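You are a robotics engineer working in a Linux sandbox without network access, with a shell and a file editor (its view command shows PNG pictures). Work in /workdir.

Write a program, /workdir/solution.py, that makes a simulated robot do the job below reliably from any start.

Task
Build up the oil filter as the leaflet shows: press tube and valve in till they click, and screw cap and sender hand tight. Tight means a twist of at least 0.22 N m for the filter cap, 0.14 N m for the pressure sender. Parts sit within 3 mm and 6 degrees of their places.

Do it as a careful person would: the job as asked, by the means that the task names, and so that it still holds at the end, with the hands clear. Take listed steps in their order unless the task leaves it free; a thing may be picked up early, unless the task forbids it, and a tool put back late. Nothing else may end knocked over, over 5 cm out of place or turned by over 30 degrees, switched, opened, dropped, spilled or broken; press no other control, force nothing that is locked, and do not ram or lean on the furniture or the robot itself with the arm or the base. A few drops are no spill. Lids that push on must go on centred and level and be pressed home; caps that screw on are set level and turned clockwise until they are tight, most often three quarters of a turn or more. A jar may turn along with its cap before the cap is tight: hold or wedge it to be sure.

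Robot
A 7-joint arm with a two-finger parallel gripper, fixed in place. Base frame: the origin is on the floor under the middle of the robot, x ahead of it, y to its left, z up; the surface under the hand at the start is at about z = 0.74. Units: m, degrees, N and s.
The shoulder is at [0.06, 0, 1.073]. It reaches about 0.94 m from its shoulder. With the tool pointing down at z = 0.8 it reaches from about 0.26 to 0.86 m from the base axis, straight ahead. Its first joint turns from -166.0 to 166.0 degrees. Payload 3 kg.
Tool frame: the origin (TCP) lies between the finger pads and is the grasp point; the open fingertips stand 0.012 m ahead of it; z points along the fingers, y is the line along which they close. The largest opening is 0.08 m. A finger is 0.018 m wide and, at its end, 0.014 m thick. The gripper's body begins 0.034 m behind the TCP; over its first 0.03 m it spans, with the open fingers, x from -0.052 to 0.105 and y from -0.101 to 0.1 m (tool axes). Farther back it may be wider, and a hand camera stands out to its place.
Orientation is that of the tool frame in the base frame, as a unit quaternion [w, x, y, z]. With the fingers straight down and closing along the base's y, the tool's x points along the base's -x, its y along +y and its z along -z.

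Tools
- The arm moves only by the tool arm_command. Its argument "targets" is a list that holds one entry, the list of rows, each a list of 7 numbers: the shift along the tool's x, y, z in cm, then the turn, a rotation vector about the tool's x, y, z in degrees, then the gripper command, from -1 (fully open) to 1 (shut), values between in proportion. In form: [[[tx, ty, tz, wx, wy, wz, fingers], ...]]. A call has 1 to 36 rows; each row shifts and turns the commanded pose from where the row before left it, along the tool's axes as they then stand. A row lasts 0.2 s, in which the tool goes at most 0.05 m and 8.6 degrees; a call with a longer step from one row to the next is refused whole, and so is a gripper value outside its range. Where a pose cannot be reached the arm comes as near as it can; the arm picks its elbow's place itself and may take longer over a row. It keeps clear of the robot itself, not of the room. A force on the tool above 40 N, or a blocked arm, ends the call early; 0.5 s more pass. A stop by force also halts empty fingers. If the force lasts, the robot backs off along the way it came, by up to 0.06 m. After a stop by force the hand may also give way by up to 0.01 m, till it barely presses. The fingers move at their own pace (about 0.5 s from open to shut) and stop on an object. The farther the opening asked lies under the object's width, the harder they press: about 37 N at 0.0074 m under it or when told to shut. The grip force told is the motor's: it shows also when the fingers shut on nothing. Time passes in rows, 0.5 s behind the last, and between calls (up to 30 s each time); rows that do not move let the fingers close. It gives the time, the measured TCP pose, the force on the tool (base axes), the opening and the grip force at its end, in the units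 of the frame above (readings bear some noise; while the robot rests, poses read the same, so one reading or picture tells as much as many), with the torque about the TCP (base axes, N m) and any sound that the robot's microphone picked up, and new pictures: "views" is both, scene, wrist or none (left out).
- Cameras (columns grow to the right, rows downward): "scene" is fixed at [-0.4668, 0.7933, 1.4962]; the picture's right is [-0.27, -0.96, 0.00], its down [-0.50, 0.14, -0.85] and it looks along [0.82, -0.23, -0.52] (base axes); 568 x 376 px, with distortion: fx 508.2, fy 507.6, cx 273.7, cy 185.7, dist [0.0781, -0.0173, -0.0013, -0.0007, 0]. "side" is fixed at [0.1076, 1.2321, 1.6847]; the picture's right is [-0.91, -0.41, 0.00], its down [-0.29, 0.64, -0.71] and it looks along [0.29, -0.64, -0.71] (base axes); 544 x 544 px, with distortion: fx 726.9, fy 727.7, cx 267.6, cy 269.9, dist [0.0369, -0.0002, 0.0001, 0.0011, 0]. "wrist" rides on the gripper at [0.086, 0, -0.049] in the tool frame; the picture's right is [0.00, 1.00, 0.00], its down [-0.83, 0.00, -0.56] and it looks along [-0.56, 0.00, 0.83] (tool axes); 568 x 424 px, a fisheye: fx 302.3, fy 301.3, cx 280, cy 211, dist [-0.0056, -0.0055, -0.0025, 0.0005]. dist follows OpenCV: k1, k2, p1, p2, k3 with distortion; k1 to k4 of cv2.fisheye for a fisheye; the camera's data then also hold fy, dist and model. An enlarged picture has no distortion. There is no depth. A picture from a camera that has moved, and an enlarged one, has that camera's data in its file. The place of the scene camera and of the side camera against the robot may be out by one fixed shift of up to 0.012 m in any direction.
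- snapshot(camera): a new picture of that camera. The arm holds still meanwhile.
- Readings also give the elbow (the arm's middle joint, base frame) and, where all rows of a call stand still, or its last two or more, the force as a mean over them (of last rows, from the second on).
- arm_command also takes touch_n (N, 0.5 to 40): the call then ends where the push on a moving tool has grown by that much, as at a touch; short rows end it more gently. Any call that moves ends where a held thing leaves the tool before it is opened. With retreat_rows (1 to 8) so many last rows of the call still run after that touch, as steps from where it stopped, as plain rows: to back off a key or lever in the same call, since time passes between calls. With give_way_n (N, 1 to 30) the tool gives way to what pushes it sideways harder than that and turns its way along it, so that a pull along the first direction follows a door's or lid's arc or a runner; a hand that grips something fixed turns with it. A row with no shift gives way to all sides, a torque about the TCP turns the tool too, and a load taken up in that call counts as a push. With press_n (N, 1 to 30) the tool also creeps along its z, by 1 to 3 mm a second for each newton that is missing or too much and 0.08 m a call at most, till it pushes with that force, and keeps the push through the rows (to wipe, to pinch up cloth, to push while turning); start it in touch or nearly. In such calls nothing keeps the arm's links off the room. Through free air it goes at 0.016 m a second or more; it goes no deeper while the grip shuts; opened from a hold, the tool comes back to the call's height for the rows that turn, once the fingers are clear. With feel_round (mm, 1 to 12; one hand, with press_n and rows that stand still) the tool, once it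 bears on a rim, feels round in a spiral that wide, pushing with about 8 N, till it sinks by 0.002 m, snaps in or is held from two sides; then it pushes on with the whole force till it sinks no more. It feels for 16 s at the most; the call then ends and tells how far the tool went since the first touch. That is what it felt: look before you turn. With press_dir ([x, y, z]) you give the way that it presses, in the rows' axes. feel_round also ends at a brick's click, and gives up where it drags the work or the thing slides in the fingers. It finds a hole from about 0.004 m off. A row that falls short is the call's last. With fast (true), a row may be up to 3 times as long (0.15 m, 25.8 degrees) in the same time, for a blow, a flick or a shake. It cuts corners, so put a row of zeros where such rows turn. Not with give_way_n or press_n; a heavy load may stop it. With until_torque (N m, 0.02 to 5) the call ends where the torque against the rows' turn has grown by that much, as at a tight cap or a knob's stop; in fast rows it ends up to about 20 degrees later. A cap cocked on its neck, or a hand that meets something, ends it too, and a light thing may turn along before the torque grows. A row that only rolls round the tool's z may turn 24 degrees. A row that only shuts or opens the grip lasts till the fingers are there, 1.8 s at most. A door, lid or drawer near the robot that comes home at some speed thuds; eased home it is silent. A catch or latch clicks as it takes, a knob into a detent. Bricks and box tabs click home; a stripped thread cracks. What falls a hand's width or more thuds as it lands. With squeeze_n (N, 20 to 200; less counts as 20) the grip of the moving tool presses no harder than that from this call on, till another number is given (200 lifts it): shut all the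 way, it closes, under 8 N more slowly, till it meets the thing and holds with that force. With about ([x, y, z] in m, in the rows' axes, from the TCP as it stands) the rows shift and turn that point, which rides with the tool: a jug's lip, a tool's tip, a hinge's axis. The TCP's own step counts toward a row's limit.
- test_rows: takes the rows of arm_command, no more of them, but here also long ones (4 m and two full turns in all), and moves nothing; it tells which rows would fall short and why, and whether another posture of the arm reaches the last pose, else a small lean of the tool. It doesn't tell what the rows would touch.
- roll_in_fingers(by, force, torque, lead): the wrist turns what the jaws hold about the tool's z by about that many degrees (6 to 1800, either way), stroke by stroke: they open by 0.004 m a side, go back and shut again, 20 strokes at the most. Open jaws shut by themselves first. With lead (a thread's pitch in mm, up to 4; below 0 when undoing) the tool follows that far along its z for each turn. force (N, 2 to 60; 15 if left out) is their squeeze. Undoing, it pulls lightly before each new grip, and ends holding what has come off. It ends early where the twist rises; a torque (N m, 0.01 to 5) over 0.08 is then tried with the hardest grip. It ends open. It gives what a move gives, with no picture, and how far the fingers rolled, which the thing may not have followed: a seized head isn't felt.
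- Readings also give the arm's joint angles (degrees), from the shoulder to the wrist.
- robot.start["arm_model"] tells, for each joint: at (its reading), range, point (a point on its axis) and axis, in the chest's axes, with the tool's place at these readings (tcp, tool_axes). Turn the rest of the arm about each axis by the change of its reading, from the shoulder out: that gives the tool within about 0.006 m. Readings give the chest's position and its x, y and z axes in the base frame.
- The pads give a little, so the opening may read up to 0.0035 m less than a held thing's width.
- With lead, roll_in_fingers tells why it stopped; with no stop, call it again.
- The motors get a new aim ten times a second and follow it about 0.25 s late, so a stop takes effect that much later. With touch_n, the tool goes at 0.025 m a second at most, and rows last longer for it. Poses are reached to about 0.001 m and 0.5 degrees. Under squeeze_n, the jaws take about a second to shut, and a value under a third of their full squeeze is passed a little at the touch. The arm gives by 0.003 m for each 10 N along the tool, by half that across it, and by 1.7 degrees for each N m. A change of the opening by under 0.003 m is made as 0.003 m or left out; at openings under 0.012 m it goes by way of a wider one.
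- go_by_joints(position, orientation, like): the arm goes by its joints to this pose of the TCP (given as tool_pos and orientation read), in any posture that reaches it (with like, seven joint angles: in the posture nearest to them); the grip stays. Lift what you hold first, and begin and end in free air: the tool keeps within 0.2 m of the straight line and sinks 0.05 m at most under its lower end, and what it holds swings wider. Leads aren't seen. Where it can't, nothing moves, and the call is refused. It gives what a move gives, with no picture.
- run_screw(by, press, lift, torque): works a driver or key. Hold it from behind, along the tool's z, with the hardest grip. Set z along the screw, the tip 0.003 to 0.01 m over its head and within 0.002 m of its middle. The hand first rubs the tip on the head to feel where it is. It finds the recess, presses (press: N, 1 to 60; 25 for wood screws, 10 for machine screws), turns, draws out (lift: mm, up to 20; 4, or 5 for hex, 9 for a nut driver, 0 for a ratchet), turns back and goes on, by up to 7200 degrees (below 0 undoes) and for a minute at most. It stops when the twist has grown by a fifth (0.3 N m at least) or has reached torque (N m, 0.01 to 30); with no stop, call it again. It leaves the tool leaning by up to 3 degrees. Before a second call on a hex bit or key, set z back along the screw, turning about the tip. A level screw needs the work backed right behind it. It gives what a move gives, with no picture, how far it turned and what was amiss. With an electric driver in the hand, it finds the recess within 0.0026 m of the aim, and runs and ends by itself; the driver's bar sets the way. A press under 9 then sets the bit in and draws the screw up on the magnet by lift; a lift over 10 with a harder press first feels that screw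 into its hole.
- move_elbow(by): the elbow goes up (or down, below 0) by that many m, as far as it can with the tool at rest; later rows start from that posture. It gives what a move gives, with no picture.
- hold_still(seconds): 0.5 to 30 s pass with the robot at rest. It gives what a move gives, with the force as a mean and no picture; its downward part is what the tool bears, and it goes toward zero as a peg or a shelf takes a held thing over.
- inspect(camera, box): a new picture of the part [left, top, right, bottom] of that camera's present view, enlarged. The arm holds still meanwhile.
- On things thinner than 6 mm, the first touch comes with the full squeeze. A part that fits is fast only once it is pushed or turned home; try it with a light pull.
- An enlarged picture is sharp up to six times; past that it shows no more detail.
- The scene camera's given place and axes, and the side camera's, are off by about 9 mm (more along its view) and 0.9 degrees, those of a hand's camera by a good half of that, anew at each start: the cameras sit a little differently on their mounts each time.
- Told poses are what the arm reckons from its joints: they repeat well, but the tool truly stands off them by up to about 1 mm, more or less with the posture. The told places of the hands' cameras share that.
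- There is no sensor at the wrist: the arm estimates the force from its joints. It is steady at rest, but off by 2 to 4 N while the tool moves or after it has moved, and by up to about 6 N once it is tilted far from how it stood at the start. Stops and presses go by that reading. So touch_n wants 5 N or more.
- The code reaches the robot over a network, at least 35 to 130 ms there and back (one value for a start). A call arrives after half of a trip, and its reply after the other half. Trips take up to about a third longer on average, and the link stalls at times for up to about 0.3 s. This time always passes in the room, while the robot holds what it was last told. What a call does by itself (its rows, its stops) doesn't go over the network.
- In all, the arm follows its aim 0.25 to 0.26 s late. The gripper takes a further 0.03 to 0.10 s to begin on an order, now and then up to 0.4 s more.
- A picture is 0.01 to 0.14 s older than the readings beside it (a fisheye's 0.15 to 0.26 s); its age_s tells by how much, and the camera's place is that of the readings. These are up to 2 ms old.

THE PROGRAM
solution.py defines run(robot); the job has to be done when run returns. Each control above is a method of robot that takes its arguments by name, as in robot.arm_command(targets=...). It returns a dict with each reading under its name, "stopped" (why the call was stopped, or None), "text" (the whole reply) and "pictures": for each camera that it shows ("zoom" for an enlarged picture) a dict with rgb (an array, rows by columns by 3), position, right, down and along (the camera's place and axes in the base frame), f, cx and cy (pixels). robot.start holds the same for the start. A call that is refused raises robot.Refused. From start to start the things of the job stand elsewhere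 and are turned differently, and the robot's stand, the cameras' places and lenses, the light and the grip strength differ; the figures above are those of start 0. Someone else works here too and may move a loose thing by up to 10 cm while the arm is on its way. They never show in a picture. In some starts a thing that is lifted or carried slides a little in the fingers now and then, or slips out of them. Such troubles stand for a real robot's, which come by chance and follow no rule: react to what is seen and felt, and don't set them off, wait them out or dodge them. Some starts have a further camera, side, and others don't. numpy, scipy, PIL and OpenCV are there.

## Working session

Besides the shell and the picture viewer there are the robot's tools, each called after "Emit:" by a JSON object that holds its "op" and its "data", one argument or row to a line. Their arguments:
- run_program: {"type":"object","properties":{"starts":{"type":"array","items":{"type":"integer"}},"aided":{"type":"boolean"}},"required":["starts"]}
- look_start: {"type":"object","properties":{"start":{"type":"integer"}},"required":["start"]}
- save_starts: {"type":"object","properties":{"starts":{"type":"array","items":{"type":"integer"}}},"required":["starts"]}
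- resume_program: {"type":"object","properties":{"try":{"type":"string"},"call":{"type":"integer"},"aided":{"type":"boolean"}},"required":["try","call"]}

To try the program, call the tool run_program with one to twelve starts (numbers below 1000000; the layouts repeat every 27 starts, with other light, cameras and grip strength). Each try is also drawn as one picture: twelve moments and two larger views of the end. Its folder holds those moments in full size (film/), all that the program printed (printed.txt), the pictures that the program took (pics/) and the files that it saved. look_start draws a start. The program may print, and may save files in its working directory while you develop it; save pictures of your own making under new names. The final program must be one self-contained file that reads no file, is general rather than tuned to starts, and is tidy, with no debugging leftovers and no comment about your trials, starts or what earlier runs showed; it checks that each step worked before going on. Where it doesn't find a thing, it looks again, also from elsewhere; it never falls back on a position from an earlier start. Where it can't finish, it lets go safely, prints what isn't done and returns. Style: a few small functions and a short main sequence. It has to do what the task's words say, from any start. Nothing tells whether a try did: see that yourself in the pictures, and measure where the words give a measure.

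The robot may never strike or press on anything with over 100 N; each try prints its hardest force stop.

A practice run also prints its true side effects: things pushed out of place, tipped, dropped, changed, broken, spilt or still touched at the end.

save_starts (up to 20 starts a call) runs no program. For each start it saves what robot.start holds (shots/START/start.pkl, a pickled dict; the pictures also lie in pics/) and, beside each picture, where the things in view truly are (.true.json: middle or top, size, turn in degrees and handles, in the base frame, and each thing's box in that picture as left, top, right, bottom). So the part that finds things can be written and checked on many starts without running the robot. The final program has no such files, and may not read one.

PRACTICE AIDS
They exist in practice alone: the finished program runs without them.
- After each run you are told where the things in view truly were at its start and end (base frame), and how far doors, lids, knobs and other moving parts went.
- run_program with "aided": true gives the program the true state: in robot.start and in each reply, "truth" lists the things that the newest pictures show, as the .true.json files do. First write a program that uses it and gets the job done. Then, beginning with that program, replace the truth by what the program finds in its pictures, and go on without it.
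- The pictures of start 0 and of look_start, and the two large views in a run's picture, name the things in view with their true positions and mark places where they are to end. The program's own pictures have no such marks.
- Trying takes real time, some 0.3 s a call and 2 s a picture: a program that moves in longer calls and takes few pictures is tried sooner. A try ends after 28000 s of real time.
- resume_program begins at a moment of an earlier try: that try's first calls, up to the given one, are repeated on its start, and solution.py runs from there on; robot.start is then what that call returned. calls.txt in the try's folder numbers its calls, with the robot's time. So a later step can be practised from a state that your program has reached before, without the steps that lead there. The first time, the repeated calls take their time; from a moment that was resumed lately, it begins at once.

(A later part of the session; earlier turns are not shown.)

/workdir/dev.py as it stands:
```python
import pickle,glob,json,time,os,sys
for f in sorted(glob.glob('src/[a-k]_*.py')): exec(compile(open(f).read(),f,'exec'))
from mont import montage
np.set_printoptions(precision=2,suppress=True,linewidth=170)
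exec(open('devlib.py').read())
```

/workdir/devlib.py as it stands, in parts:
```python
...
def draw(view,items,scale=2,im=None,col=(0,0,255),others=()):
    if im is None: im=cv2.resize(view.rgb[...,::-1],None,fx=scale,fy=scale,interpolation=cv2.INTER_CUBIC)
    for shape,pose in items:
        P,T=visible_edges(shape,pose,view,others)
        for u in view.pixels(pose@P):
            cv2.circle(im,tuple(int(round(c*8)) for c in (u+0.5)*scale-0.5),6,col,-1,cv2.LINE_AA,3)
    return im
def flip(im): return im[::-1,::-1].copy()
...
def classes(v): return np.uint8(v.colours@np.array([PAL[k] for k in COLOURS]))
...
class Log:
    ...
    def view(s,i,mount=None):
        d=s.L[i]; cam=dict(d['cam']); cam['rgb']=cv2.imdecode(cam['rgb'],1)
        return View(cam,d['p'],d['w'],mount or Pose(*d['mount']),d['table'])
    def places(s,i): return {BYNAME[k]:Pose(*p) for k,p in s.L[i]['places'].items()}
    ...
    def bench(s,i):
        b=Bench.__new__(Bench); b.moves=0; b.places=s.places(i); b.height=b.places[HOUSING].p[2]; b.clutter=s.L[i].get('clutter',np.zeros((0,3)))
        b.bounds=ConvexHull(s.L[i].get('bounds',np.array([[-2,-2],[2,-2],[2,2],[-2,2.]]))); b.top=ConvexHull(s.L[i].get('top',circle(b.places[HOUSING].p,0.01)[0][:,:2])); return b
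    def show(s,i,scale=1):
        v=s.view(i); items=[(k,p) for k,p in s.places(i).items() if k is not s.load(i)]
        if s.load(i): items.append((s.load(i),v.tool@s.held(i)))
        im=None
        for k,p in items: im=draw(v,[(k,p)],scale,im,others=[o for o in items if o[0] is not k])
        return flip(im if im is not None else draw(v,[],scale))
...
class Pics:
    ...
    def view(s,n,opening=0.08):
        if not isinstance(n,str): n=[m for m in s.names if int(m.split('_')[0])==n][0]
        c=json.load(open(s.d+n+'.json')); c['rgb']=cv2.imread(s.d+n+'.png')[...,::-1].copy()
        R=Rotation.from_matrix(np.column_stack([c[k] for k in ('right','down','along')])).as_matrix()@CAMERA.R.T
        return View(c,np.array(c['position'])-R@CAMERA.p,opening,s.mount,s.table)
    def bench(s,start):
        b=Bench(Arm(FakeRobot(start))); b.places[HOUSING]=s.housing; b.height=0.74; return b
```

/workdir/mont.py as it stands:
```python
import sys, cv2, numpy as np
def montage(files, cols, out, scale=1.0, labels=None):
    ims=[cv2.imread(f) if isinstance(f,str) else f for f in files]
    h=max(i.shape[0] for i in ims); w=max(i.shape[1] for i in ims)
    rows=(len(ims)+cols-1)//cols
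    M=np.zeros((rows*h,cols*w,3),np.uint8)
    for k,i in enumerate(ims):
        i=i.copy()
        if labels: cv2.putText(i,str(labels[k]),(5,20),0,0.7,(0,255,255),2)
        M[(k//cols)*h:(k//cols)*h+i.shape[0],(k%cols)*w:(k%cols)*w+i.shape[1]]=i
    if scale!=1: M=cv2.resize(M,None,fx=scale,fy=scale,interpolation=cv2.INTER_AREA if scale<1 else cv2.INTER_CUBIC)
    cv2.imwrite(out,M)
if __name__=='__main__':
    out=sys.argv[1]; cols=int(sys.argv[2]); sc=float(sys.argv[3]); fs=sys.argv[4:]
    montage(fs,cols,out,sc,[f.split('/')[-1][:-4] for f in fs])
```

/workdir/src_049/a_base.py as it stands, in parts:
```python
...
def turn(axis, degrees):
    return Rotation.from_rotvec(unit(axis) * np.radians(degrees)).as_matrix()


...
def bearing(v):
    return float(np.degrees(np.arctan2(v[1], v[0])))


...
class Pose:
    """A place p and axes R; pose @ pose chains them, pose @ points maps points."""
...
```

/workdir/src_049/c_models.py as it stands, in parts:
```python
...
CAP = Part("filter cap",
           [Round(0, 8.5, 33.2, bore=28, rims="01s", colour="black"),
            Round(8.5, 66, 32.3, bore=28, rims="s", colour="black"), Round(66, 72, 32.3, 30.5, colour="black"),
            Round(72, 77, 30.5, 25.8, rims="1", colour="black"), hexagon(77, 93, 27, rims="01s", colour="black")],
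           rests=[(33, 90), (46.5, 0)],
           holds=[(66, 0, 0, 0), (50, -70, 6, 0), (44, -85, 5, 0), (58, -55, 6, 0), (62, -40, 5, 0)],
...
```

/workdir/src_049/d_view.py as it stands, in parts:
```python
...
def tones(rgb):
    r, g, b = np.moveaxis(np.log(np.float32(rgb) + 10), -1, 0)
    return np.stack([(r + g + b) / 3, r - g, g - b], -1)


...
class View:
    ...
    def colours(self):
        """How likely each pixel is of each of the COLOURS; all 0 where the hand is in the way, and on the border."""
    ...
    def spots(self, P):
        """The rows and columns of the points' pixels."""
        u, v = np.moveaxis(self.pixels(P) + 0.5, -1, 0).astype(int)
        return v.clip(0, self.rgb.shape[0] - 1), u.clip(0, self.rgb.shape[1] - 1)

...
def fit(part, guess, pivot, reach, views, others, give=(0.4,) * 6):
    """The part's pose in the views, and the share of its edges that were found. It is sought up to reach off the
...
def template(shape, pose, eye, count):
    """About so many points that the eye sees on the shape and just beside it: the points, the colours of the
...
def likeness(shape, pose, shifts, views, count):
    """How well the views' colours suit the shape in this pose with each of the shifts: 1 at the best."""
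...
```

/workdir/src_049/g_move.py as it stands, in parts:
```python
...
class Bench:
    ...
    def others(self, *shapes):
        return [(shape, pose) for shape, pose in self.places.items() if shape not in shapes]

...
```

Emit:
{"op": "run_program", "data": {
  "starts": [276,411,438,403,415,420,424,425,430,446,453,459]
}}

```text
start 276: the program ran to its end; ended at 1380 s after 555 calls; force stops 0; side effects: none; picture: runs/050_start276/film.png
truly, at the start (base frame, m): filter element middle [0.28, 0.53, 0.771], turned 56.0 degrees; sealing ring middle [0.569, 0.373, 0.766], turned -41.0 degrees; centre tube middle [0.616, 0.463, 0.783], turned -41.0 degrees; bypass valve middle [0.461, 0.581, 0.757], turned 163.0 degrees; filter cap middle [0.383, 0.75, 0.773], turned -109.0 degrees; pressure sender middle [0.429, 0.534, 0.757], turned -145.0 degrees; parts board middle [0.595, 0.403, 0.752], turned -41.0 degrees
truly, at the end (base frame, m): filter element middle [0.406, 0.598, 0.807], turned 49.0 degrees; sealing ring middle [0.406, 0.597, 0.782], turned 38.0 degrees; centre tube middle [0.406, 0.598, 0.803], turned -23.0 degrees; bypass valve middle [0.406, 0.598, 0.842], turned -138.0 degrees; filter cap middle [0.406, 0.598, 0.831], turned -20.0 degrees; pressure sender middle [0.463, 0.541, 0.79], turned 129.0 degrees; parts board middle [0.595, 0.402, 0.752], turned -41.0 degrees; leaflet middle [0.664, 0.752, 0.873], turned -36.0 degrees; slim relay middle [0.123, 0.822, 0.763], turned -45.0 degrees; cube relay middle [0.163, 0.862, 0.763], turned -45.0 degrees
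filter element: it is no longer where it was
the filter is built up

start 411: the program ran to its end; ended at 1226 s after 391 calls; force stops 0; side effects: none; picture: runs/050_start411/film.png
truly, at the start (base frame, m): filter element middle [0.28, 0.53, 0.771], turned 56.0 degrees; sealing ring middle [0.569, 0.373, 0.766], turned -41.0 degrees; centre tube middle [0.616, 0.463, 0.783], turned -41.0 degrees; bypass valve middle [0.461, 0.581, 0.757], turned 163.0 degrees; filter cap middle [0.383, 0.75, 0.773], turned -109.0 degrees; pressure sender middle [0.429, 0.534, 0.757], turned -145.0 degrees
truly, at the end (base frame, m): filter element middle [0.28, 0.53, 0.771], turned 56.0 degrees; sealing ring middle [0.569, 0.373, 0.766], turned -41.0 degrees; centre tube middle [0.616, 0.463, 0.783], turned -41.0 degrees; bypass valve middle [0.461, 0.581, 0.757], turned 163.0 degrees; filter cap middle [0.383, 0.75, 0.773], turned -109.0 degrees; pressure sender middle [0.421, 0.528, 0.757], turned -126.0 degrees; parts board middle [0.595, 0.403, 0.752], turned -41.0 degrees; leaflet middle [0.664, 0.752, 0.873], turned -36.0 degrees; slim relay middle [0.123, 0.822, 0.763], turned -45.0 degrees; cube relay middle [0.163, 0.862, 0.763], turned -45.0 degrees; fuse puller middle [0.203, 0.902, 0.765], turned -45.0 degrees; relay carrier middle [0.145, 0.88, 0.748], turned -45.0 degrees; cube relay middle [0.087, 0.859, 0.763], turned -45.0 degrees; slim relay middle [0.126, 0.899, 0.763], turned -45.0 degrees; cube relay middle [0.166, 0.938, 0.763], turned -45.0 degrees
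centre tube: the hand met something
centre tube: the hand met something
centre tube: the hand met something
centre tube: the hand met something
centre tube: the hand met something
centre tube: the hand met something
centre tube: the hand met something
centre tube: the hand met something
centre tube: the hand met something
centre tube: the hand met something
not done: centre tube, filter element, bypass valve, sealing ring, filter cap, pressure sender

start 438: the program ran to its end; ended at 1779 s after 666 calls; force stops 1, the hardest at 44 N; side effects: none; picture: runs/050_start438/film.png
truly, at the start (base frame, m): filter element middle [0.28, 0.53, 0.771], turned 56.0 degrees; sealing ring middle [0.569, 0.373, 0.766], turned -41.0 degrees; centre tube middle [0.616, 0.463, 0.783], turned -41.0 degrees; bypass valve middle [0.461, 0.581, 0.757], turned 163.0 degrees; filter cap middle [0.383, 0.75, 0.773], turned -109.0 degrees; pressure sender middle [0.429, 0.534, 0.757], turned -145.0 degrees
truly, at the end (base frame, m): filter element middle [0.407, 0.598, 0.807], turned 49.0 degrees; sealing ring middle [0.407, 0.598, 0.782], turned 35.0 degrees; centre tube middle [0.407, 0.598, 0.803], turned -23.0 degrees; bypass valve middle [0.407, 0.598, 0.842], turned 155.0 degrees; filter cap middle [0.407, 0.598, 0.831], turned 169.0 degrees; pressure sender middle [0.463, 0.541, 0.79], turned -170.0 degrees; parts board middle [0.595, 0.402, 0.752], turned -41.0 degrees; leaflet middle [0.664, 0.751, 0.873], turned -36.0 degrees; slim relay middle [0.124, 0.822, 0.763], turned -45.0 degrees; cube relay middle [0.163, 0.862, 0.763], turned -45.0 degrees
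filter cap: it is no longer where it was
the filter is built up

start 403: the program ran to its end; ended at 1352 s after 547 calls; force stops 0; side effects: none; picture: runs/050_start403/film.png
truly, at the start (base frame, m): filter element middle [0.3, 0.541, 0.771], turned -177.0 degrees; sealing ring middle [0.495, 0.38, 0.766], turned -30.0 degrees; centre tube middle [0.523, 0.478, 0.783], turned -30.0 degrees; bypass valve middle [0.553, 0.664, 0.751], turned -39.0 degrees; filter cap middle [0.461, 0.693, 0.773], turned -114.0 degrees; pressure sender middle [0.467, 0.587, 0.757], turned 178.0 degrees
truly, at the end (base frame, m): filter element middle [0.407, 0.598, 0.807], turned 177.0 degrees; sealing ring middle [0.407, 0.598, 0.782], turned 7.0 degrees; centre tube middle [0.407, 0.598, 0.803], turned -18.0 degrees; bypass valve middle [0.407, 0.598, 0.842], turned 178.0 degrees; filter cap middle [0.407, 0.598, 0.831], turned 172.0 degrees; pressure sender middle [0.463, 0.541, 0.79], turned 179.0 degrees; parts board middle [0.515, 0.414, 0.752], turned -30.0 degrees; leaflet middle [0.657, 0.79, 0.873], turned -45.0 degrees; slim relay middle [0.124, 0.822, 0.763], turned -45.0 degrees; cube relay middle [0.163, 0.862, 0.763], turned -45.0 degrees
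centre tube: it is no longer where it was
the filter is built up

start 415: the program ran to its end; ended at 1875 s after 765 calls; force stops 0; side effects: none; picture: runs/050_start415/film.png
truly, at the start (base frame, m): filter element middle [0.353, 0.745, 0.771], turned 125.0 degrees; sealing ring middle [0.687, 0.33, 0.766], turned -13.0 degrees; centre tube middle [0.686, 0.432, 0.783], turned -13.0 degrees; bypass valve middle [0.485, 0.424, 0.751], turned -41.0 degrees; filter cap middle [0.458, 0.713, 0.773], turned 80.0 degrees; pressure sender middle [0.619, 0.47, 0.751], turned -59.0 degrees
truly, at the end (base frame, m): filter element middle [0.513, 0.563, 0.807], turned 109.0 degrees; sealing ring middle [0.513, 0.562, 0.782], turned -29.0 degrees; centre tube middle [0.513, 0.562, 0.803], turned 3.0 degrees; bypass valve middle [0.513, 0.562, 0.842], turned -32.0 degrees; filter cap middle [0.513, 0.562, 0.831], turned -23.0 degrees; pressure sender middle [0.569, 0.506, 0.79], turned 44.0 degrees; parts board middle [0.696, 0.369, 0.752], turned -13.0 degrees; leaflet middle [0.756, 0.777, 0.873], turned -45.0 degrees; slim relay middle [0.23, 0.787, 0.763], turned -45.0 degrees; cube relay middle [0.269, 0.827, 0.763], turned -45.0 degrees; fuse puller middle [0.309, 0.866, 0.765], turned -45.0 degrees
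centre tube: it slipped out of the fingers
pressure sender: the arm was stopped on its way: the held thing left the tool; the commanded pose is now the measured one
pressure sender: the arm was stopped on its way: the held thing left the tool; the commanded pose is now the measured one
the filter is built up

start 420: the program ran to its end; ended at 924 s after 395 calls; force stops 0; side effects: none; picture: runs/050_start420/film.png
truly, at the start (base frame, m): filter element middle [0.32, 0.6, 0.771], turned 168.0 degrees; sealing ring middle [0.638, 0.364, 0.766], turned -23.0 degrees; centre tube middle [0.654, 0.464, 0.783], turned -23.0 degrees; bypass valve middle [0.731, 0.52, 0.751], turned 138.0 degrees; filter cap middle [0.599, 0.603, 0.773], turned 86.0 degrees; pressure sender middle [0.468, 0.381, 0.751], turned -119.0 degrees
truly, at the end (base frame, m): filter element middle [0.442, 0.562, 0.807], turned 148.0 degrees; sealing ring middle [0.442, 0.562, 0.782], turned 89.0 degrees; centre tube middle [0.442, 0.562, 0.803], turned -4.0 degrees; bypass valve middle [0.442, 0.562, 0.842], turned -15.0 degrees; filter cap middle [0.442, 0.562, 0.831], turned 2.0 degrees; pressure sender middle [0.498, 0.506, 0.79], turned -155.0 degrees; parts board middle [0.653, 0.4, 0.752], turned -23.0 degrees; leaflet middle [0.685, 0.777, 0.873], turned -45.0 degrees; slim relay middle [0.159, 0.787, 0.763], turned -45.0 degrees; cube relay middle [0.198, 0.827, 0.763], turned -45.0 degrees; fuse puller middle [0.238, 0.866, 0.765], turned -45.0 degrees
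the filter is built up

start 424: the program ran to its end; ended at 1589 s after 600 calls; force stops 0; side effects: none; picture: runs/050_start424/film.png
truly, at the start (base frame, m): filter element middle [0.401, 0.754, 0.771], turned 20.0 degrees; sealing ring middle [0.552, 0.439, 0.766], turned -76.0 degrees; centre tube middle [0.642, 0.487, 0.783], turned -76.0 degrees; bypass valve middle [0.508, 0.597, 0.751], turned -47.0 degrees; filter cap middle [0.35, 0.513, 0.773], turned -76.0 degrees; pressure sender middle [0.478, 0.666, 0.751], turned -71.0 degrees; slim relay middle [0.124, 0.822, 0.763], turned -45.0 degrees
truly, at the end (base frame, m): filter element middle [0.406, 0.598, 0.807], turned 13.0 degrees; sealing ring middle [0.406, 0.597, 0.782], turned -116.0 degrees; centre tube middle [0.407, 0.598, 0.803], turned -58.0 degrees; bypass valve middle [0.407, 0.598, 0.842], turned -4.0 degrees; filter cap middle [0.407, 0.598, 0.831], turned -19.0 degrees; pressure sender middle [0.463, 0.541, 0.79], turned -106.0 degrees; parts board middle [0.591, 0.449, 0.752], turned -76.0 degrees; leaflet middle [0.634, 0.811, 0.873], turned -48.0 degrees; slim relay middle [0.124, 0.822, 0.763], turned -45.0 degrees; cube relay middle [0.163, 0.862, 0.763], turned -45.0 degrees
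filter cap: the filter cap was not found
the filter is built up

start 425: the program ran to its end; ended at 1224 s after 469 calls; force stops 0; side effects: none; picture: runs/050_start425/film.png
truly, at the start (base frame, m): filter element middle [0.707, 0.194, 0.771], turned -72.0 degrees; sealing ring middle [0.537, -0.176, 0.766], turned -119.0 degrees; centre tube middle [0.635, -0.203, 0.783], turned -119.0 degrees; bypass valve middle [0.679, 0.085, 0.751], turned -107.0 degrees; filter cap middle [0.581, 0.158, 0.773], turned -35.0 degrees; pressure sender middle [0.454, -0.028, 0.751], turned 52.0 degrees; slim relay middle [0.569, 0.394, 0.763], turned -90.0 degrees; cube relay middle [0.569, 0.446, 0.763], turned -90.0 degrees; cube relay middle [0.625, 0.394, 0.763], turned -90.0 degrees; slim relay middle [0.625, 0.446, 0.763], turned -90.0 degrees; relay carrier middle [0.625, 0.42, 0.748], turned -90.0 degrees; fuse puller middle [0.681, 0.394, 0.765], turned -90.0 degrees; cube relay middle [0.681, 0.446, 0.763], turned -90.0 degrees
truly, at the end (base frame, m): filter element middle [0.61, 0.036, 0.807], turned -84.0 degrees; sealing ring middle [0.643, 0.006, 0.773], turned -142.0 degrees; centre tube middle [0.61, 0.035, 0.803], turned -98.0 degrees; bypass valve middle [0.61, 0.035, 0.842], turned -92.0 degrees; filter cap middle [0.581, 0.158, 0.773], turned -35.0 degrees; pressure sender middle [0.454, -0.028, 0.751], turned 52.0 degrees; parts board middle [0.572, -0.196, 0.752], turned -119.0 degrees; leaflet middle [0.915, -0.016, 0.873], turned -92.0 degrees; fuse puller middle [0.681, 0.394, 0.765], turned -90.0 degrees; relay carrier middle [0.625, 0.42, 0.748], turned -90.0 degrees
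sealing ring: the arm was stopped on its way: the held thing left the tool; the commanded pose is now the measured one
sealing ring: the sealing ring was not found
sealing ring: the sealing ring was not found
sealing ring: the sealing ring was not found
sealing ring: the sealing ring was not found
sealing ring: the sealing ring was not found
sealing ring: the sealing ring was not found
sealing ring: the sealing ring was not found
sealing ring: the sealing ring was not found
sealing ring: the sealing ring was not found
not done: sealing ring, filter cap, pressure sender

start 430: the program ran to its end; ended at 1637 s after 754 calls; force stops 0; side effects: none; picture: runs/050_start430/film.png
truly, at the start (base frame, m): filter element middle [0.3, 0.541, 0.771], turned -177.0 degrees; sealing ring middle [0.495, 0.38, 0.766], turned -30.0 degrees; centre tube middle [0.523, 0.478, 0.783], turned -30.0 degrees; bypass valve middle [0.553, 0.664, 0.751], turned -39.0 degrees; filter cap middle [0.461, 0.693, 0.773], turned -114.0 degrees; pressure sender middle [0.467, 0.587, 0.757], turned 178.0 degrees; parts board middle [0.515, 0.415, 0.752], turned -30.0 degrees
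truly, at the end (base frame, m): filter element middle [0.406, 0.598, 0.807], turned 178.0 degrees; sealing ring middle [0.406, 0.597, 0.782], turned 15.0 degrees; centre tube middle [0.407, 0.598, 0.803], turned -18.0 degrees; bypass valve middle [0.407, 0.598, 0.842], turned -173.0 degrees; filter cap middle [0.407, 0.598, 0.831], turned -118.0 degrees; pressure sender middle [0.463, 0.541, 0.79], turned -120.0 degrees; parts board middle [0.515, 0.415, 0.752], turned -30.0 degrees; leaflet middle [0.657, 0.79, 0.873], turned -45.0 degrees; slim relay middle [0.124, 0.822, 0.763], turned -45.0 degrees; cube relay middle [0.163, 0.862, 0.763], turned -45.0 degrees
centre tube: it is no longer where it was
the filter is built up

start 446: the program ran to its end; ended at 1063 s after 460 calls; force stops 0; side effects: none; picture: runs/050_start446/film.png
truly, at the start (base frame, m): filter element middle [0.492, 0.661, 0.771], turned -105.0 degrees; sealing ring middle [0.542, 0.402, 0.766], turned -48.0 degrees; centre tube middle [0.599, 0.486, 0.783], turned -48.0 degrees; bypass valve middle [0.613, 0.58, 0.751], turned 102.0 degrees; filter cap middle [0.272, 0.755, 0.773], turned -134.0 degrees; pressure sender middle [0.647, 0.535, 0.751], turned -17.0 degrees; slim relay middle [0.124, 0.822, 0.763], turned -45.0 degrees
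truly, at the end (base frame, m): filter element middle [0.406, 0.597, 0.807], turned -103.0 degrees; sealing ring middle [0.407, 0.598, 0.782], turned 96.0 degrees; centre tube middle [0.407, 0.598, 0.803], turned -30.0 degrees; bypass valve middle [0.407, 0.598, 0.842], turned 113.0 degrees; filter cap middle [0.407, 0.598, 0.831], turned -20.0 degrees; pressure sender middle [0.463, 0.541, 0.79], turned -121.0 degrees; parts board middle [0.572, 0.428, 0.752], turned -48.0 degrees; leaflet middle [0.65, 0.812, 0.873], turned -45.0 degrees; slim relay middle [0.124, 0.822, 0.763], turned -45.0 degrees; cube relay middle [0.163, 0.862, 0.763], turned -45.0 degrees
filter element: it is no longer where it was
the filter is built up

start 453: the program ran to its end; ended at 929 s after 393 calls; force stops 1, the hardest at 45 N; side effects: none; picture: runs/050_start453/film.png
truly, at the start (base frame, m): filter element middle [0.599, 0.6, 0.771], turned 67.0 degrees; sealing ring middle [0.639, 0.401, 0.766], turned -38.0 degrees; centre tube middle [0.681, 0.494, 0.783], turned -38.0 degrees; bypass valve middle [0.69, 0.313, 0.751], turned 76.0 degrees; filter cap middle [0.363, 0.718, 0.773], turned 159.0 degrees; pressure sender middle [0.386, 0.452, 0.751], turned -51.0 degrees; parts board middle [0.664, 0.433, 0.752], turned -38.0 degrees
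truly, at the end (base frame, m): filter element middle [0.477, 0.527, 0.807], turned 74.0 degrees; sealing ring middle [0.477, 0.527, 0.782], turned 163.0 degrees; centre tube middle [0.477, 0.527, 0.803], turned -30.0 degrees; bypass valve middle [0.477, 0.527, 0.842], turned 101.0 degrees; filter cap middle [0.477, 0.527, 0.831], turned -28.0 degrees; pressure sender middle [0.534, 0.47, 0.79], turned -179.0 degrees; parts board middle [0.664, 0.434, 0.752], turned -38.0 degrees; leaflet middle [0.656, 0.79, 0.873], turned -43.0 degrees; slim relay middle [0.194, 0.752, 0.763], turned -45.0 degrees; cube relay middle [0.234, 0.791, 0.763], turned -45.0 degrees; fuse puller middle [0.273, 0.831, 0.765], turned -45.0 degrees
filter element: it is no longer where it was
the filter is built up

start 459: the program ran to its end; ended at 868 s after 379 calls; force stops 0; side effects: none; picture: runs/050_start459/film.png
truly, at the start (base frame, m): filter element middle [0.585, 0.541, 0.771], turned 90.0 degrees; sealing ring middle [0.565, 0.363, 0.766], turned -43.0 degrees; centre tube middle [0.615, 0.452, 0.783], turned -43.0 degrees; bypass valve middle [0.365, 0.392, 0.751], turned -59.0 degrees; filter cap middle [0.366, 0.675, 0.773], turned -95.0 degrees; pressure sender middle [0.635, 0.239, 0.751], turned -2.0 degrees; slim relay middle [0.159, 0.716, 0.763], turned -45.0 degrees; cube relay middle [0.122, 0.753, 0.763], turned -45.0 degrees; cube relay middle [0.198, 0.756, 0.763], turned -45.0 degrees
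truly, at the end (base frame, m): filter element middle [0.442, 0.492, 0.807], turned 95.0 degrees; sealing ring middle [0.442, 0.492, 0.782], turned 96.0 degrees; centre tube middle [0.442, 0.492, 0.803], turned -31.0 degrees; bypass valve middle [0.442, 0.492, 0.842], turned -57.0 degrees; filter cap middle [0.442, 0.492, 0.831], turned -23.0 degrees; pressure sender middle [0.498, 0.435, 0.79], turned -175.0 degrees; parts board middle [0.592, 0.392, 0.752], turned -43.0 degrees; leaflet middle [0.685, 0.706, 0.873], turned -45.0 degrees; slim relay middle [0.159, 0.716, 0.763], turned -45.0 degrees; cube relay middle [0.198, 0.756, 0.763], turned -45.0 degrees; fuse puller middle [0.238, 0.796, 0.765], turned -45.0 degrees
the filter is built up
```

```bash
cd /workdir; grep -h "REFUSED\|ROWS" runs/050_*/debug.txt | cut -c1-260; grep -v "^survey \(filter\|seal\|centre\)\|^board\|cal " runs/050_start411/debug.txt | cut -c1-210 | sed -n 1,48p
```

```text
REFUSED [ 72.2 -23.5  31.6 150.8  15.7  50.6  91.5] [120.5  -33.93   0.04 157.69   0.81  60.39   9.02] [-0.03  0.39  1.  ] [-0.11  0.28  1.02] 1
ROWS [164.1 -44.1 -43.9 155.1 -30.4  67.2  45.6] [-0.1   0.3   1.02] None
  [pic 0 sweep]spot 0.461 [0.4  0.59 0.74] -45.0
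  [pic 1 measure_housing]spot 0.461 [0.41 0.6  0.74] -45.0
housing [406.43 597.8  741.04] -45.295 [ 8.    2.56 -3.36 -4.56 -9.2  -1.22]
touch 806.6 [1.1 1.6 1.8]
touch 806.6 [-0.1 -0.5  7.1]
housing [406.41 597.78 740.4 ] -45.291 [ 8.    2.55 -2.75 -4.56 -9.13 -1.3 ]
===== centre tube set_in None t 64.139
  [pic 7 overview]  [pic 8 overview]  [pic 9 overview]  [pic 10 overview]survey filter cap (1.58, 90, array([384., 751., 773.])) (1.4, 90, array([390., 770., 773.]))
survey pressure sender (1.46, 96, array([430., 535., 758.])) (1.1, 96, array([441., 523., 757.]))
survey bypass valve (1.61, 0, array([461., 581., 757.])) (1.1, 90, array([462., 581., 757.]))
  [pic 11 close_views]  [pic 12 close_views]measure centre tube (1.42, 0) (1.33, 1) (0.78, 90) [615.61 463.76 782.9 ] 
  [pic 13 close_views]  [pic 14 close_views]measure pressure sender (1.76, 96) (1.69, 95) (0.9, 96) [428.25 535.06 757.39] 
  [pic 15 close_views]  [pic 16 close_views]measure bypass valve (1.49, 6) (1.39, 0) (1.22, 50) [462.84 583.36 755.19] 
aside pressure sender 0
aside bypass valve 0
drag pressure sender 0.97 [-0.06 -0.06 -0.  ]
  [pic 17 overview]  [pic 18 overview]  [pic 19 overview]  [pic 20 overview]survey filter cap (1.58, 90, array([384., 750., 773.])) (1.4, 90, array([390., 770., 773.]))
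survey pressure sender (1.46, 96, array([422., 527., 757.])) (1.08, 96, array([429., 509., 757.]))
survey bypass valve (1.63, 0, array([461., 580., 757.])) (1.15, 90, array([464., 580., 757.]))
  [pic 21 close_views]  [pic 22 close_views]measure centre tube (1.55, 0) (1.46, 0) (0.75, 90) [615.36 463.85 782.9 ] 
  [pic 23 close_views]  [pic 24 close_views]measure pressure sender (1.82, 96) (1.72, 96) (0.89, 96) [420.49 528.18 757.35] 
  [pic 25 close_views]  [pic 26 close_views]measure bypass valve (1.53, 0) (1.53, 4) (1.24, 37) [460.47 581.73 757.15] 
aside pressure sender 4
aside pressure sender [0.37 0.38 0.74] 180 0.238 (array([ 8.5,  0. , 34.3]), array([-1.,  0., -0.]), np.float64(0.01888297046126848))
  [pic 27 pick]hover 0.975 [ 1.14 -0.61  0.  ] 
TROUBLE the hand met something stopped in row 5: the force on the tool changed by as much as was asked; the commanded pose now lies on the row's line, as far along as the tool got
  [pic 28 close_views]  [pic 29 close_views]seat centre tube 0.191 -0.053 [-1.09  0.29  4.45] 2.357  98.634
===== centre tube set_in None t 967.009
  [pic 30 overview]  [pic 31 overview]  [pic 32 overview]  [pic 33 overview]survey filter cap (1.57, 90, array([384., 750., 773.])) (1.38, 90, array([390., 771., 773.]))
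survey pressure sender (1.49, 96, array([421., 528., 757.])) (1.06, 96, array([434., 518., 758.]))
survey bypass valve (1.62, 0, array([460., 581., 757.])) (1.1, 90, array([461., 582., 757.]))
  [pic 34 close_views]  [pic 35 close_views]measure centre tube (1.54, 0) (1.47, 0) (0.76, 90) [615.08 464.05 782.9 ] 
  [pic 36 close_views]  [pic 37 close_views]measure pressure sender (1.57, 95) (1.53, 96) (0.85, 96) [419.72 527.54 755.77] 
  [pic 38 close_views]  [pic 39 close_views]measure bypass valve (1.62, 0) (1.55, 1) (1.27, 34) [460.68 581.61 757.15] 
aside pressure sender 2
aside pressure sender [0.37 0.38 0.74] 180 0.182 (array([ 8.5,  0. , 34.3]), array([-1.,  0., -0.]), np.float64(0.01888297046126848))
  [pic 40 pick]hover 0.951 [ 1.29 -0.28  0.  ] 
TROUBLE the hand met something stopped in row 5: the force on the tool changed by as much as was asked; the commanded pose now lies on the row's line, as far along as the tool got
  [pic 41 close_views]  [pic 42 close_views]seat centre tube 0.195 -0.048 [-0.29  0.3   3.12] 0.855  15.163
===== centre tube set_in None t 1439.012
  [pic 43 overview]  [pic 44 overview]  [pic 45 overview]  [pic 46 overview]survey filter cap (1.55, 90, array([384., 751., 773.])) (1.37, 90, array([390., 771., 773.]))
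survey pressure sender (1.44, 96, array([421., 528., 757.])) (1.09, 96, array([432., 520., 757.]))
survey bypass valve (1.61, 0, array([460., 581., 757.])) (1.08, 90, array([462., 581., 757.]))
  [pic 47 close_views]  [pic 48 close_views]measure centre tube (1.41, 0) (1.33, 1) (0.76, 90) [615.87 464.22 782.9 ] 
  [pic 49 close_views]  [pic 50 close_views]measure pressure sender (1.65, 96) (1.61, 96) (0.92, 96) [420.42 527.86 757.4 ] 
  [pic 51 close_views]  [pic 52 close_views]measure bypass valve (1.62, 0) (1.56, 5) (1.25, 37) [460.65 582.21 757.15] 
aside pressure sender 4
aside pressure sender [0.37 0.38 0.74] 180 0.265 (array([ 8.5,  0. , 34.3]), array([-1.,  0., -0.]), np.float64(0.01888297046126848))
```

```bash
cd /workdir && awk '/===== sealing/{n++} n>=1&&n<=2' runs/050_start425/debug.txt | grep -v "^survey \(filter\|press\|centre\)" | cut -c1-210; echo; grep -B22 "TROUBLE the filter cap was not" runs/050_start424/debug.txt | cut -c1-200 | grep -v "^survey \(press\)"; grep -B4 -A1 "STOP.*limit" runs/050_start438/debug.txt runs/050_start453/debug.txt | cut -c15-200
```

```text
===== sealing ring set_in None t 974.24
  [pic 43 overview]  [pic 44 overview]  [pic 45 overview]  [pic 46 overview]survey filter cap (1.58, 90, array([582., 158., 773.])) (1.22, 90, array([567., 168., 773.]))
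survey sealing ring (1.8, 0, array([ 537., -176.,  766.])) (1.73, 0, array([ 539., -178.,  758.]))
board [0.94, 0.94, 0.64, 0.6, 0.59, 0.57] -29.241
  [pic 47 close_views]  [pic 48 close_views]measure sealing ring (1.87, 0) (1.81, 0) (1.27, 7) [ 537.48 -176.7   765.99] 
plan 0.574 (52, 0, -7, 0)
  [pic 49 pick]hover 0.956 [0.06 0.75 0.  ] 
grip 0.004 0.005 [0.08 0.29 0.51] [-1.1 -1.9 -0.3]
  STOP the held thing left the tool; the commanded pose is now the measured one t 370.4 [ 0.   1.8 -0.3]
TROUBLE the arm was stopped on its way: the held thing left the tool; the commanded pose is now the measured one the held thing left the tool; the commanded pose is now the measured one
  [pic 50 close_views]  [pic 51 close_views]seat sealing ring 0.567 0.065 [-1.3  -5.44 33.75] 40.227  -54.381
===== sealing ring set_in None t 1225.973
  [pic 52 overview]  [pic 53 overview]  [pic 54 overview]  [pic 55 overview]survey filter cap (1.6, 90, array([582., 157., 773.])) (1.24, 90, array([567., 168., 773.]))
survey sealing ring
  [pic 56 overview]  [pic 57 overview]  [pic 58 overview]  [pic 59 overview]  [pic 60 overview]  [pic 61 overview]  [pic 62 overview]survey filter cap (1.57, 90, array([582., 157., 773.])) (1.24, 90, array([567
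survey sealing ring
TROUBLE the sealing ring was not found None
  [pic 63 close_views]  [pic 64 close_views]seat sealing ring 0.656 0.017 [-0.04  1.31 26.19] 49.918  95.327

  [pic 91 see_load]load 0.879 [0.88 0.8 ] tool mm [ 0.36  0.15 -0.24] deg 0.327 housing 0.852 [-0.53 -0.9 ] 
  [pic 92 see_load]load 0.879 [0.88 0.8 ] tool mm [ 0.11 -0.    0.23] deg 0.535 housing 0.732 [-0.39 -0.85] 
  [pic 93 drop_ring]clings 0.002
  [pic 94 close_views]  [pic 95 close_views]seat sealing ring 0.953 0.578 [-0.3  -0.6   0.44] 0.511  -20.811
done [0.67 0.73]
===== filter cap set_in None t 2745.566
  [pic 96 overview]  [pic 97 overview]  [pic 98 overview]  [pic 99 overview]survey filter cap (1.36, 90, array([351., 513., 773.])) (1.02, 90, array([362., 527., 773.]))
  [pic 100 close_views]  [pic 101 close_views]measure filter cap (0.79, 90) (0.76, 90) (0.72, 0) [357.33 512.82 773.4 ] 
measure filter cap (1.18, 90) (1.11, 88) (0.83, 110) [350.59 512.86 774.36] 
  [pic 102 close_views]  [pic 103 close_views]measure filter cap (0.71, 90) (0.65, 90) (0.61, 0) [359.05 513.91 773.4 ] 
measure filter cap (0.72, 132) (0.68, 66) (0.68, 22) [349.85 507.28 781.55] 
  [pic 104 close_views]  [pic 105 close_views]measure filter cap (0.75, 90) (0.69, 90) (0.65, 90) [360.5  517.15 773.4 ] 
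measure filter cap (0.75, 66) (0.74, 132) (0.74, 22) [359.85 524.4  789.64] 
  [pic 106 overview]  [pic 107 overview]  [pic 108 overview]  [pic 109 overview]  [pic 110 overview]  [pic 111 overview]  [pic 112 overview]survey filter cap (1.32, 90, array([352., 513., 773.])) (1.1
  [pic 113 close_views]  [pic 114 close_views]measure filter cap (1.13, 90) (1.1, 90) (0.76, 90) [351.07 513.42 773.4 ] 
measure filter cap (1.13, 88) (1.13, 90) (0.78, 110) [351.52 511.51 775.2 ] 
  [pic 115 close_views]  [pic 116 close_views]measure filter cap (0.81, 90) (0.78, 90) (0.77, 0) [ 48.28 947.32 773.42] 
measure filter cap (0.93, 66) (0.91, 110) (0.91, 88) [ 34.27 939.55 789.64] 
  [pic 117 close_views]  [pic 118 close_views]measure filter cap (0.91, 90) (0.85, 90) (0.81, 88) [ 41.61 949.41 773.39] 
measure filter cap (0.94, 88) (0.91, 132) (0.85, 88) [ 37.22 939.7  789.2 ] 
TROUBLE the filter cap was not found None
438/debug.txt- press 24 [-0.5 -6.7 23.2] [412.7 596.7 853. ] False
438/debug.txt-  HEARD pop t 1049.7
438/debug.txt- press 30 [-0.7 -5.9 28.8] [413.1 596.7 850.7] False
438/debug.txt-  HEARD snap, snap t 1050.8
438/debug.txt:  STOP stopped in row 3: the force on the tool passed its limit at 44 N (the readings are from after the stop); the c t 1050.8 [-0.8 -3.9  2.9]
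438/debug.txt- press None [-0.8 -3.9  2.9] [413.1 596.6 850.7] True

453/debug.txt- press 18 [-1.8 -5.4 18.2] [478.1 527.1 854.7] False
453/debug.txt- press 24 [-3.4 -7.5 23.6] [478.2 527.2 854.6] False
453/debug.txt- press 30 [-5.4 -9.9 29.4] [478.6 527.3 854.5] False
453/debug.txt-  HEARD snap t 368.0
453/debug.txt:  STOP stopped in row 4: the force on the tool passed its limit at 45 N (the readings are from after the stop); the c t 368.0 [-3.6 -5.5  4.9]
453/debug.txt- press None [-3.6 -5.5  4.9] [478.1 527.2 853.4] True
```

```bash
cd /workdir && cat > u4.py <<'E'
exec(open('dev.py').read())
ims=[]
for a in sys.argv[1:]:
    run,idx=a.split(':'); L=Log(run)
    for i in idx.split(','):
        v=L.view(abs(int(i))); ims.append(flip(v.rgb[...,::-1]) if i.startswith('-') else L.show(int(i)))
montage(ims,3,'v/a.png',0.8)
E
python u4.py 050_start411:-23,-24,27 050_start425:-50,-53,-54 050_start424:-97,-100,-101; grep -n "=====\|HEARD\|press \|lowered\|felt\|seat \|^done" runs/050_start438/debug.txt | cut -c1-190 | sed -n 1,45p
```

```text
17:===== centre tube set_in None t 96.727
77:lowered 26.007 [-1.3 -0.2  1.3] False
78: press 12 [-2.7 -1.8 11. ] [406.4 597.3 820.2] False
79:  HEARD snap t 549.2
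80: press 18 [-3.9 -3.7 16.9] [406.3 596.7 819.4] True
82:  [pic 57 close_views]  [pic 58 close_views]seat centre tube 0.889 0.548 [ 0.2   0.47 -0.72] 0.203  -57.932
83:done [ 0.59 -0.7 ]
84:===== filter element set_in None t 2058.066
122:lowered 35.006 [-1.   0.1  1.4] False
124:  [pic 79 close_views]  [pic 80 close_views]seat filter element 0.938 0.639 [ 0.54  0.71 -0.79] 0.337  -94.761
125:done [ 1.05 -0.65]
126:===== bypass valve set_in None t 2570.684
171:lowered 99.946 [ 0.4 -0.2 -0.2] False
173:felt 92.523 [2.  0.1 2.3] stopped in row 6: it sank and bears again, or is held from two sides; the commanded pose is now the measured one [0.41 0.6  0.85]
174: press 12 [-0.8 -3.6 12.9] [412.4 596.4 854.5] False
175: press 18 [-1.3 -4.9 17.5] [412.4 596.7 854.1] False
176: press 24 [-0.5 -6.7 23.2] [412.7 596.7 853. ] False
177:  HEARD pop t 1049.7
178: press 30 [-0.7 -5.9 28.8] [413.1 596.7 850.7] False
179:  HEARD snap, snap t 1050.8
181: press None [-0.8 -3.9  2.9] [413.1 596.6 850.7] True
183:  [pic 108 close_views]  [pic 109 close_views]seat bypass valve 0.844 0.72 [0.13 0.07 0.37] 4.301  -105.902
184:done [0.92 1.11]
185:===== sealing ring set_in None t 3188.01
198:  [pic 121 close_views]  [pic 122 close_views]seat sealing ring 0.952 0.645 [ 0.4 -0.1  6.3] 11.027  -51.08
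199:===== sealing ring wipe_down [ 0.75 12.38] t 3373.143
204:  [pic 123 close_views]  [pic 124 close_views]seat sealing ring 0.929 0.67 [-0.41  0.09  6.04] 11.658  -160.813
205:===== sealing ring wipe_down [ 0.79 12.46] t 3405.981
210:  [pic 125 close_views]  [pic 126 close_views]seat sealing ring 0.947 0.58 [-0.07  0.66 -0.18] 0.673  101.012
211:done [0.69 0.19]
212:===== filter cap set_in None t 3443.755
219:  [pic 134 close_views]  [pic 135 close_views]seat filter cap 0.282 0.07 [ 4.22 -5.31 -6.19] 10.473  -90.972
220:===== filter cap set_in None t 3522.894
238:lowered 53.586 [1.6 1.  0.8] False
240:  [pic 155 close_views]  [pic 156 close_views]seat filter cap 0.789 0.67 [0.66 0.14 8.21] 0.264  -51.707
241:===== filter cap screw [0.79 8.28] t 3731.738
253:  [pic 157 close_views]  [pic 158 close_views]seat filter cap 0.867 0.644 [ 0.25  0.51 -1.3 ] 0.138  -76.05
254:done [ 0.66 -1.27]
255:===== pressure sender set_in None t 3856.338
264:lowered 31.933 [1.3 1.6 0.9] False
266:  [pic 169 close_views]  [pic 170 close_views]seat pressure sender 0.948 0.767 [0.09 0.65 5.41] 0.206  -96.034
267:===== pressure sender screw [0.75 5.43] t 3939.008
290:  [pic 171 close_views]  [pic 172 close_views]seat pressure sender 0.941 0.788 [ 0.26  0.39 -0.59] 0.296  -90.674
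291:done [ 0.58 -0.55]
```

View /workdir/v/a.png

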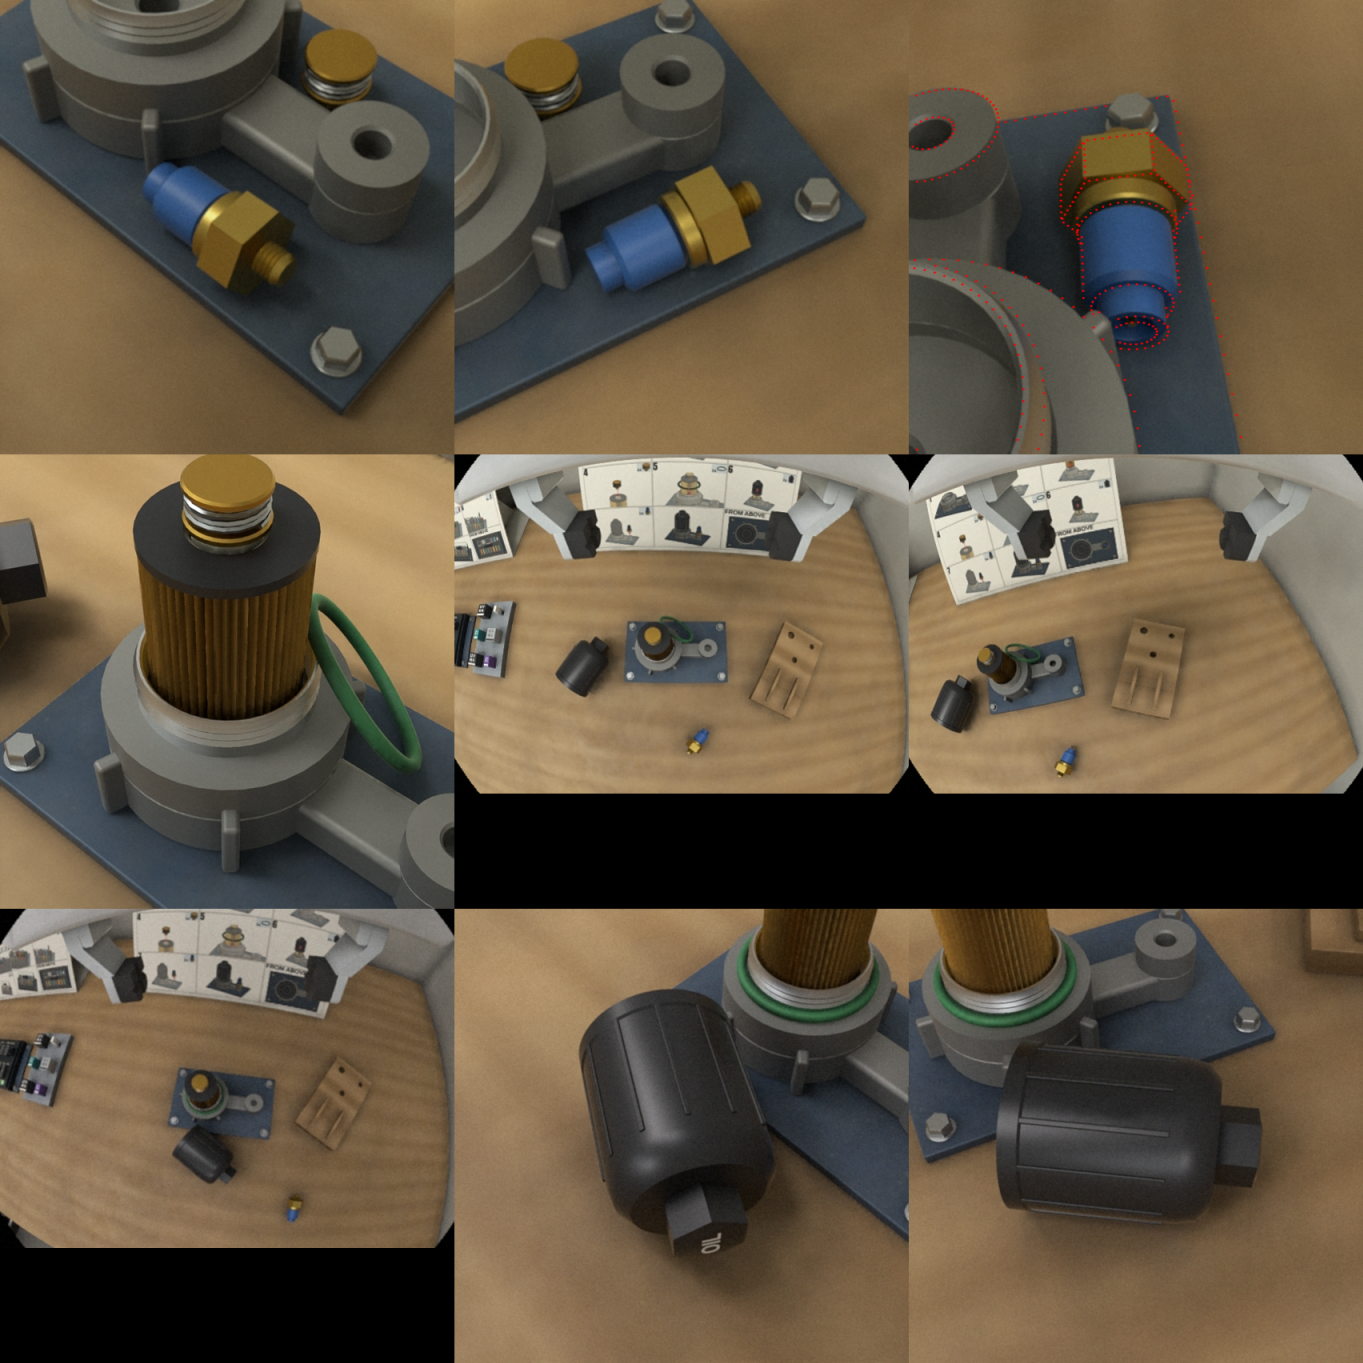

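```bash
cd /workdir && grep -l "HEARD.*pop" runs/0[345]*/debug.txt; grep -h "HEARD" runs/04[1-6]*/debug.txt runs/050*/debug.txt | sed 's/ t .*//' | sort | uniq -c; cat > u5.py <<'E'
exec(open('dev.py').read())
L=Log('050_start424'); ims=[]
b=L.bench(100); g=b.places[CAP]; print(L.L[100]['table'])
W=[L.view(100),L.view(101)]
pose,e=fit(CAP,g,Pose(g@CAP.middle,turn(Z,bearing(g.z))),(3,3,0,0,0,4),W,b.others(CAP),(1,1,0,0,0,1))
print(pose@CAP.middle*1000,e,likeness(CAP,pose,np.zeros((1,3)),W,300))
for v in W:
    ims+= [flip(draw(v,[(CAP,pose)],1)),flip(classes(v))]
    P,col,on=template(CAP,pose,v.camera.p,500); r,c=v.spots(P); t=tones(cv2.GaussianBlur(v.rgb,(0,0),0.7))[r,c]-v.table
    print('on',np.percentile(t[on],[10,50,90],axis=0).T.ravel(),'off',np.percentile(t[~on],[10,50,90],axis=0).T.ravel(), v.colours[r,c][on].mean(0), v.colours[r,c][~on].mean(0))
montage(ims,4,'v/a.png',0.7)
E
python u5.py; grep -h "measure filter cap" runs/04[23]*/debug.txt runs/050*/debug.txt | sed 's/.*measure filter cap (//; s/,.*//' | sort -n | tr '\n' ' '
```

```text
runs/041_start12/debug.txt
runs/041_start19/debug.txt
runs/042_start13/debug.txt
runs/042_start62/debug.txt
runs/050_start438/debug.txt
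      5   HEARD pop
     85   HEARD snap
      1   HEARD snap, snap
      2   HEARD thud
[4.69 0.21 0.31]
[350.71 513.4  773.15] 0.7829341317365269 [0.42]
on [-1.11 -0.68 -0.2  -0.21 -0.19 -0.07 -0.33 -0.29 -0.12] off [-0.68 -0.13  0.23 -0.3  -0.03  0.   -0.42 -0.04  0.  ] [0.04 0.02 0.39 0.47 0.   0.   0.   0.04 0.04] [0.71 0.   0.08 0.07 0.07 0.   0.01 0.02 0.04]
on [-0.89 -0.73 -0.3  -0.21 -0.18 -0.09 -0.33 -0.31 -0.19] off [-0.69 -0.31 -0.03 -0.33 -0.02  0.01 -0.43 -0.03  0.02] [0.04 0.01 0.38 0.53 0.   0.   0.   0.03 0.01] [0.57 0.   0.15 0.11 0.11 0.   0.03 0.02 0.02]
0.53 0.71 0.72 0.74 0.75 0.75 0.79 0.81 0.91 0.93 0.94 1.08 1.09 1.11 1.12 1.13 1.13 1.13 1.15 1.18 1.19 1.21 1.24 1.25 1.27 1.27 1.28 1.29 1.29 1.29 1.29 1.3 1.3 1.31 1.31 1.33 1.33 1.33 1.33 1.33 1.34 1.34 1.34 1.35 1.35 1.35 1.36 1.36 1.36 1.37 1.38 1.38 1.38 1.39 1.39 1.4 1.4 1.41 1.41 1.43 1.44 1.44 1.45 1.45 1.46 1.46 1.46 1.49 1.49 1.51 1.52 1.53 1.56 1.56 
```

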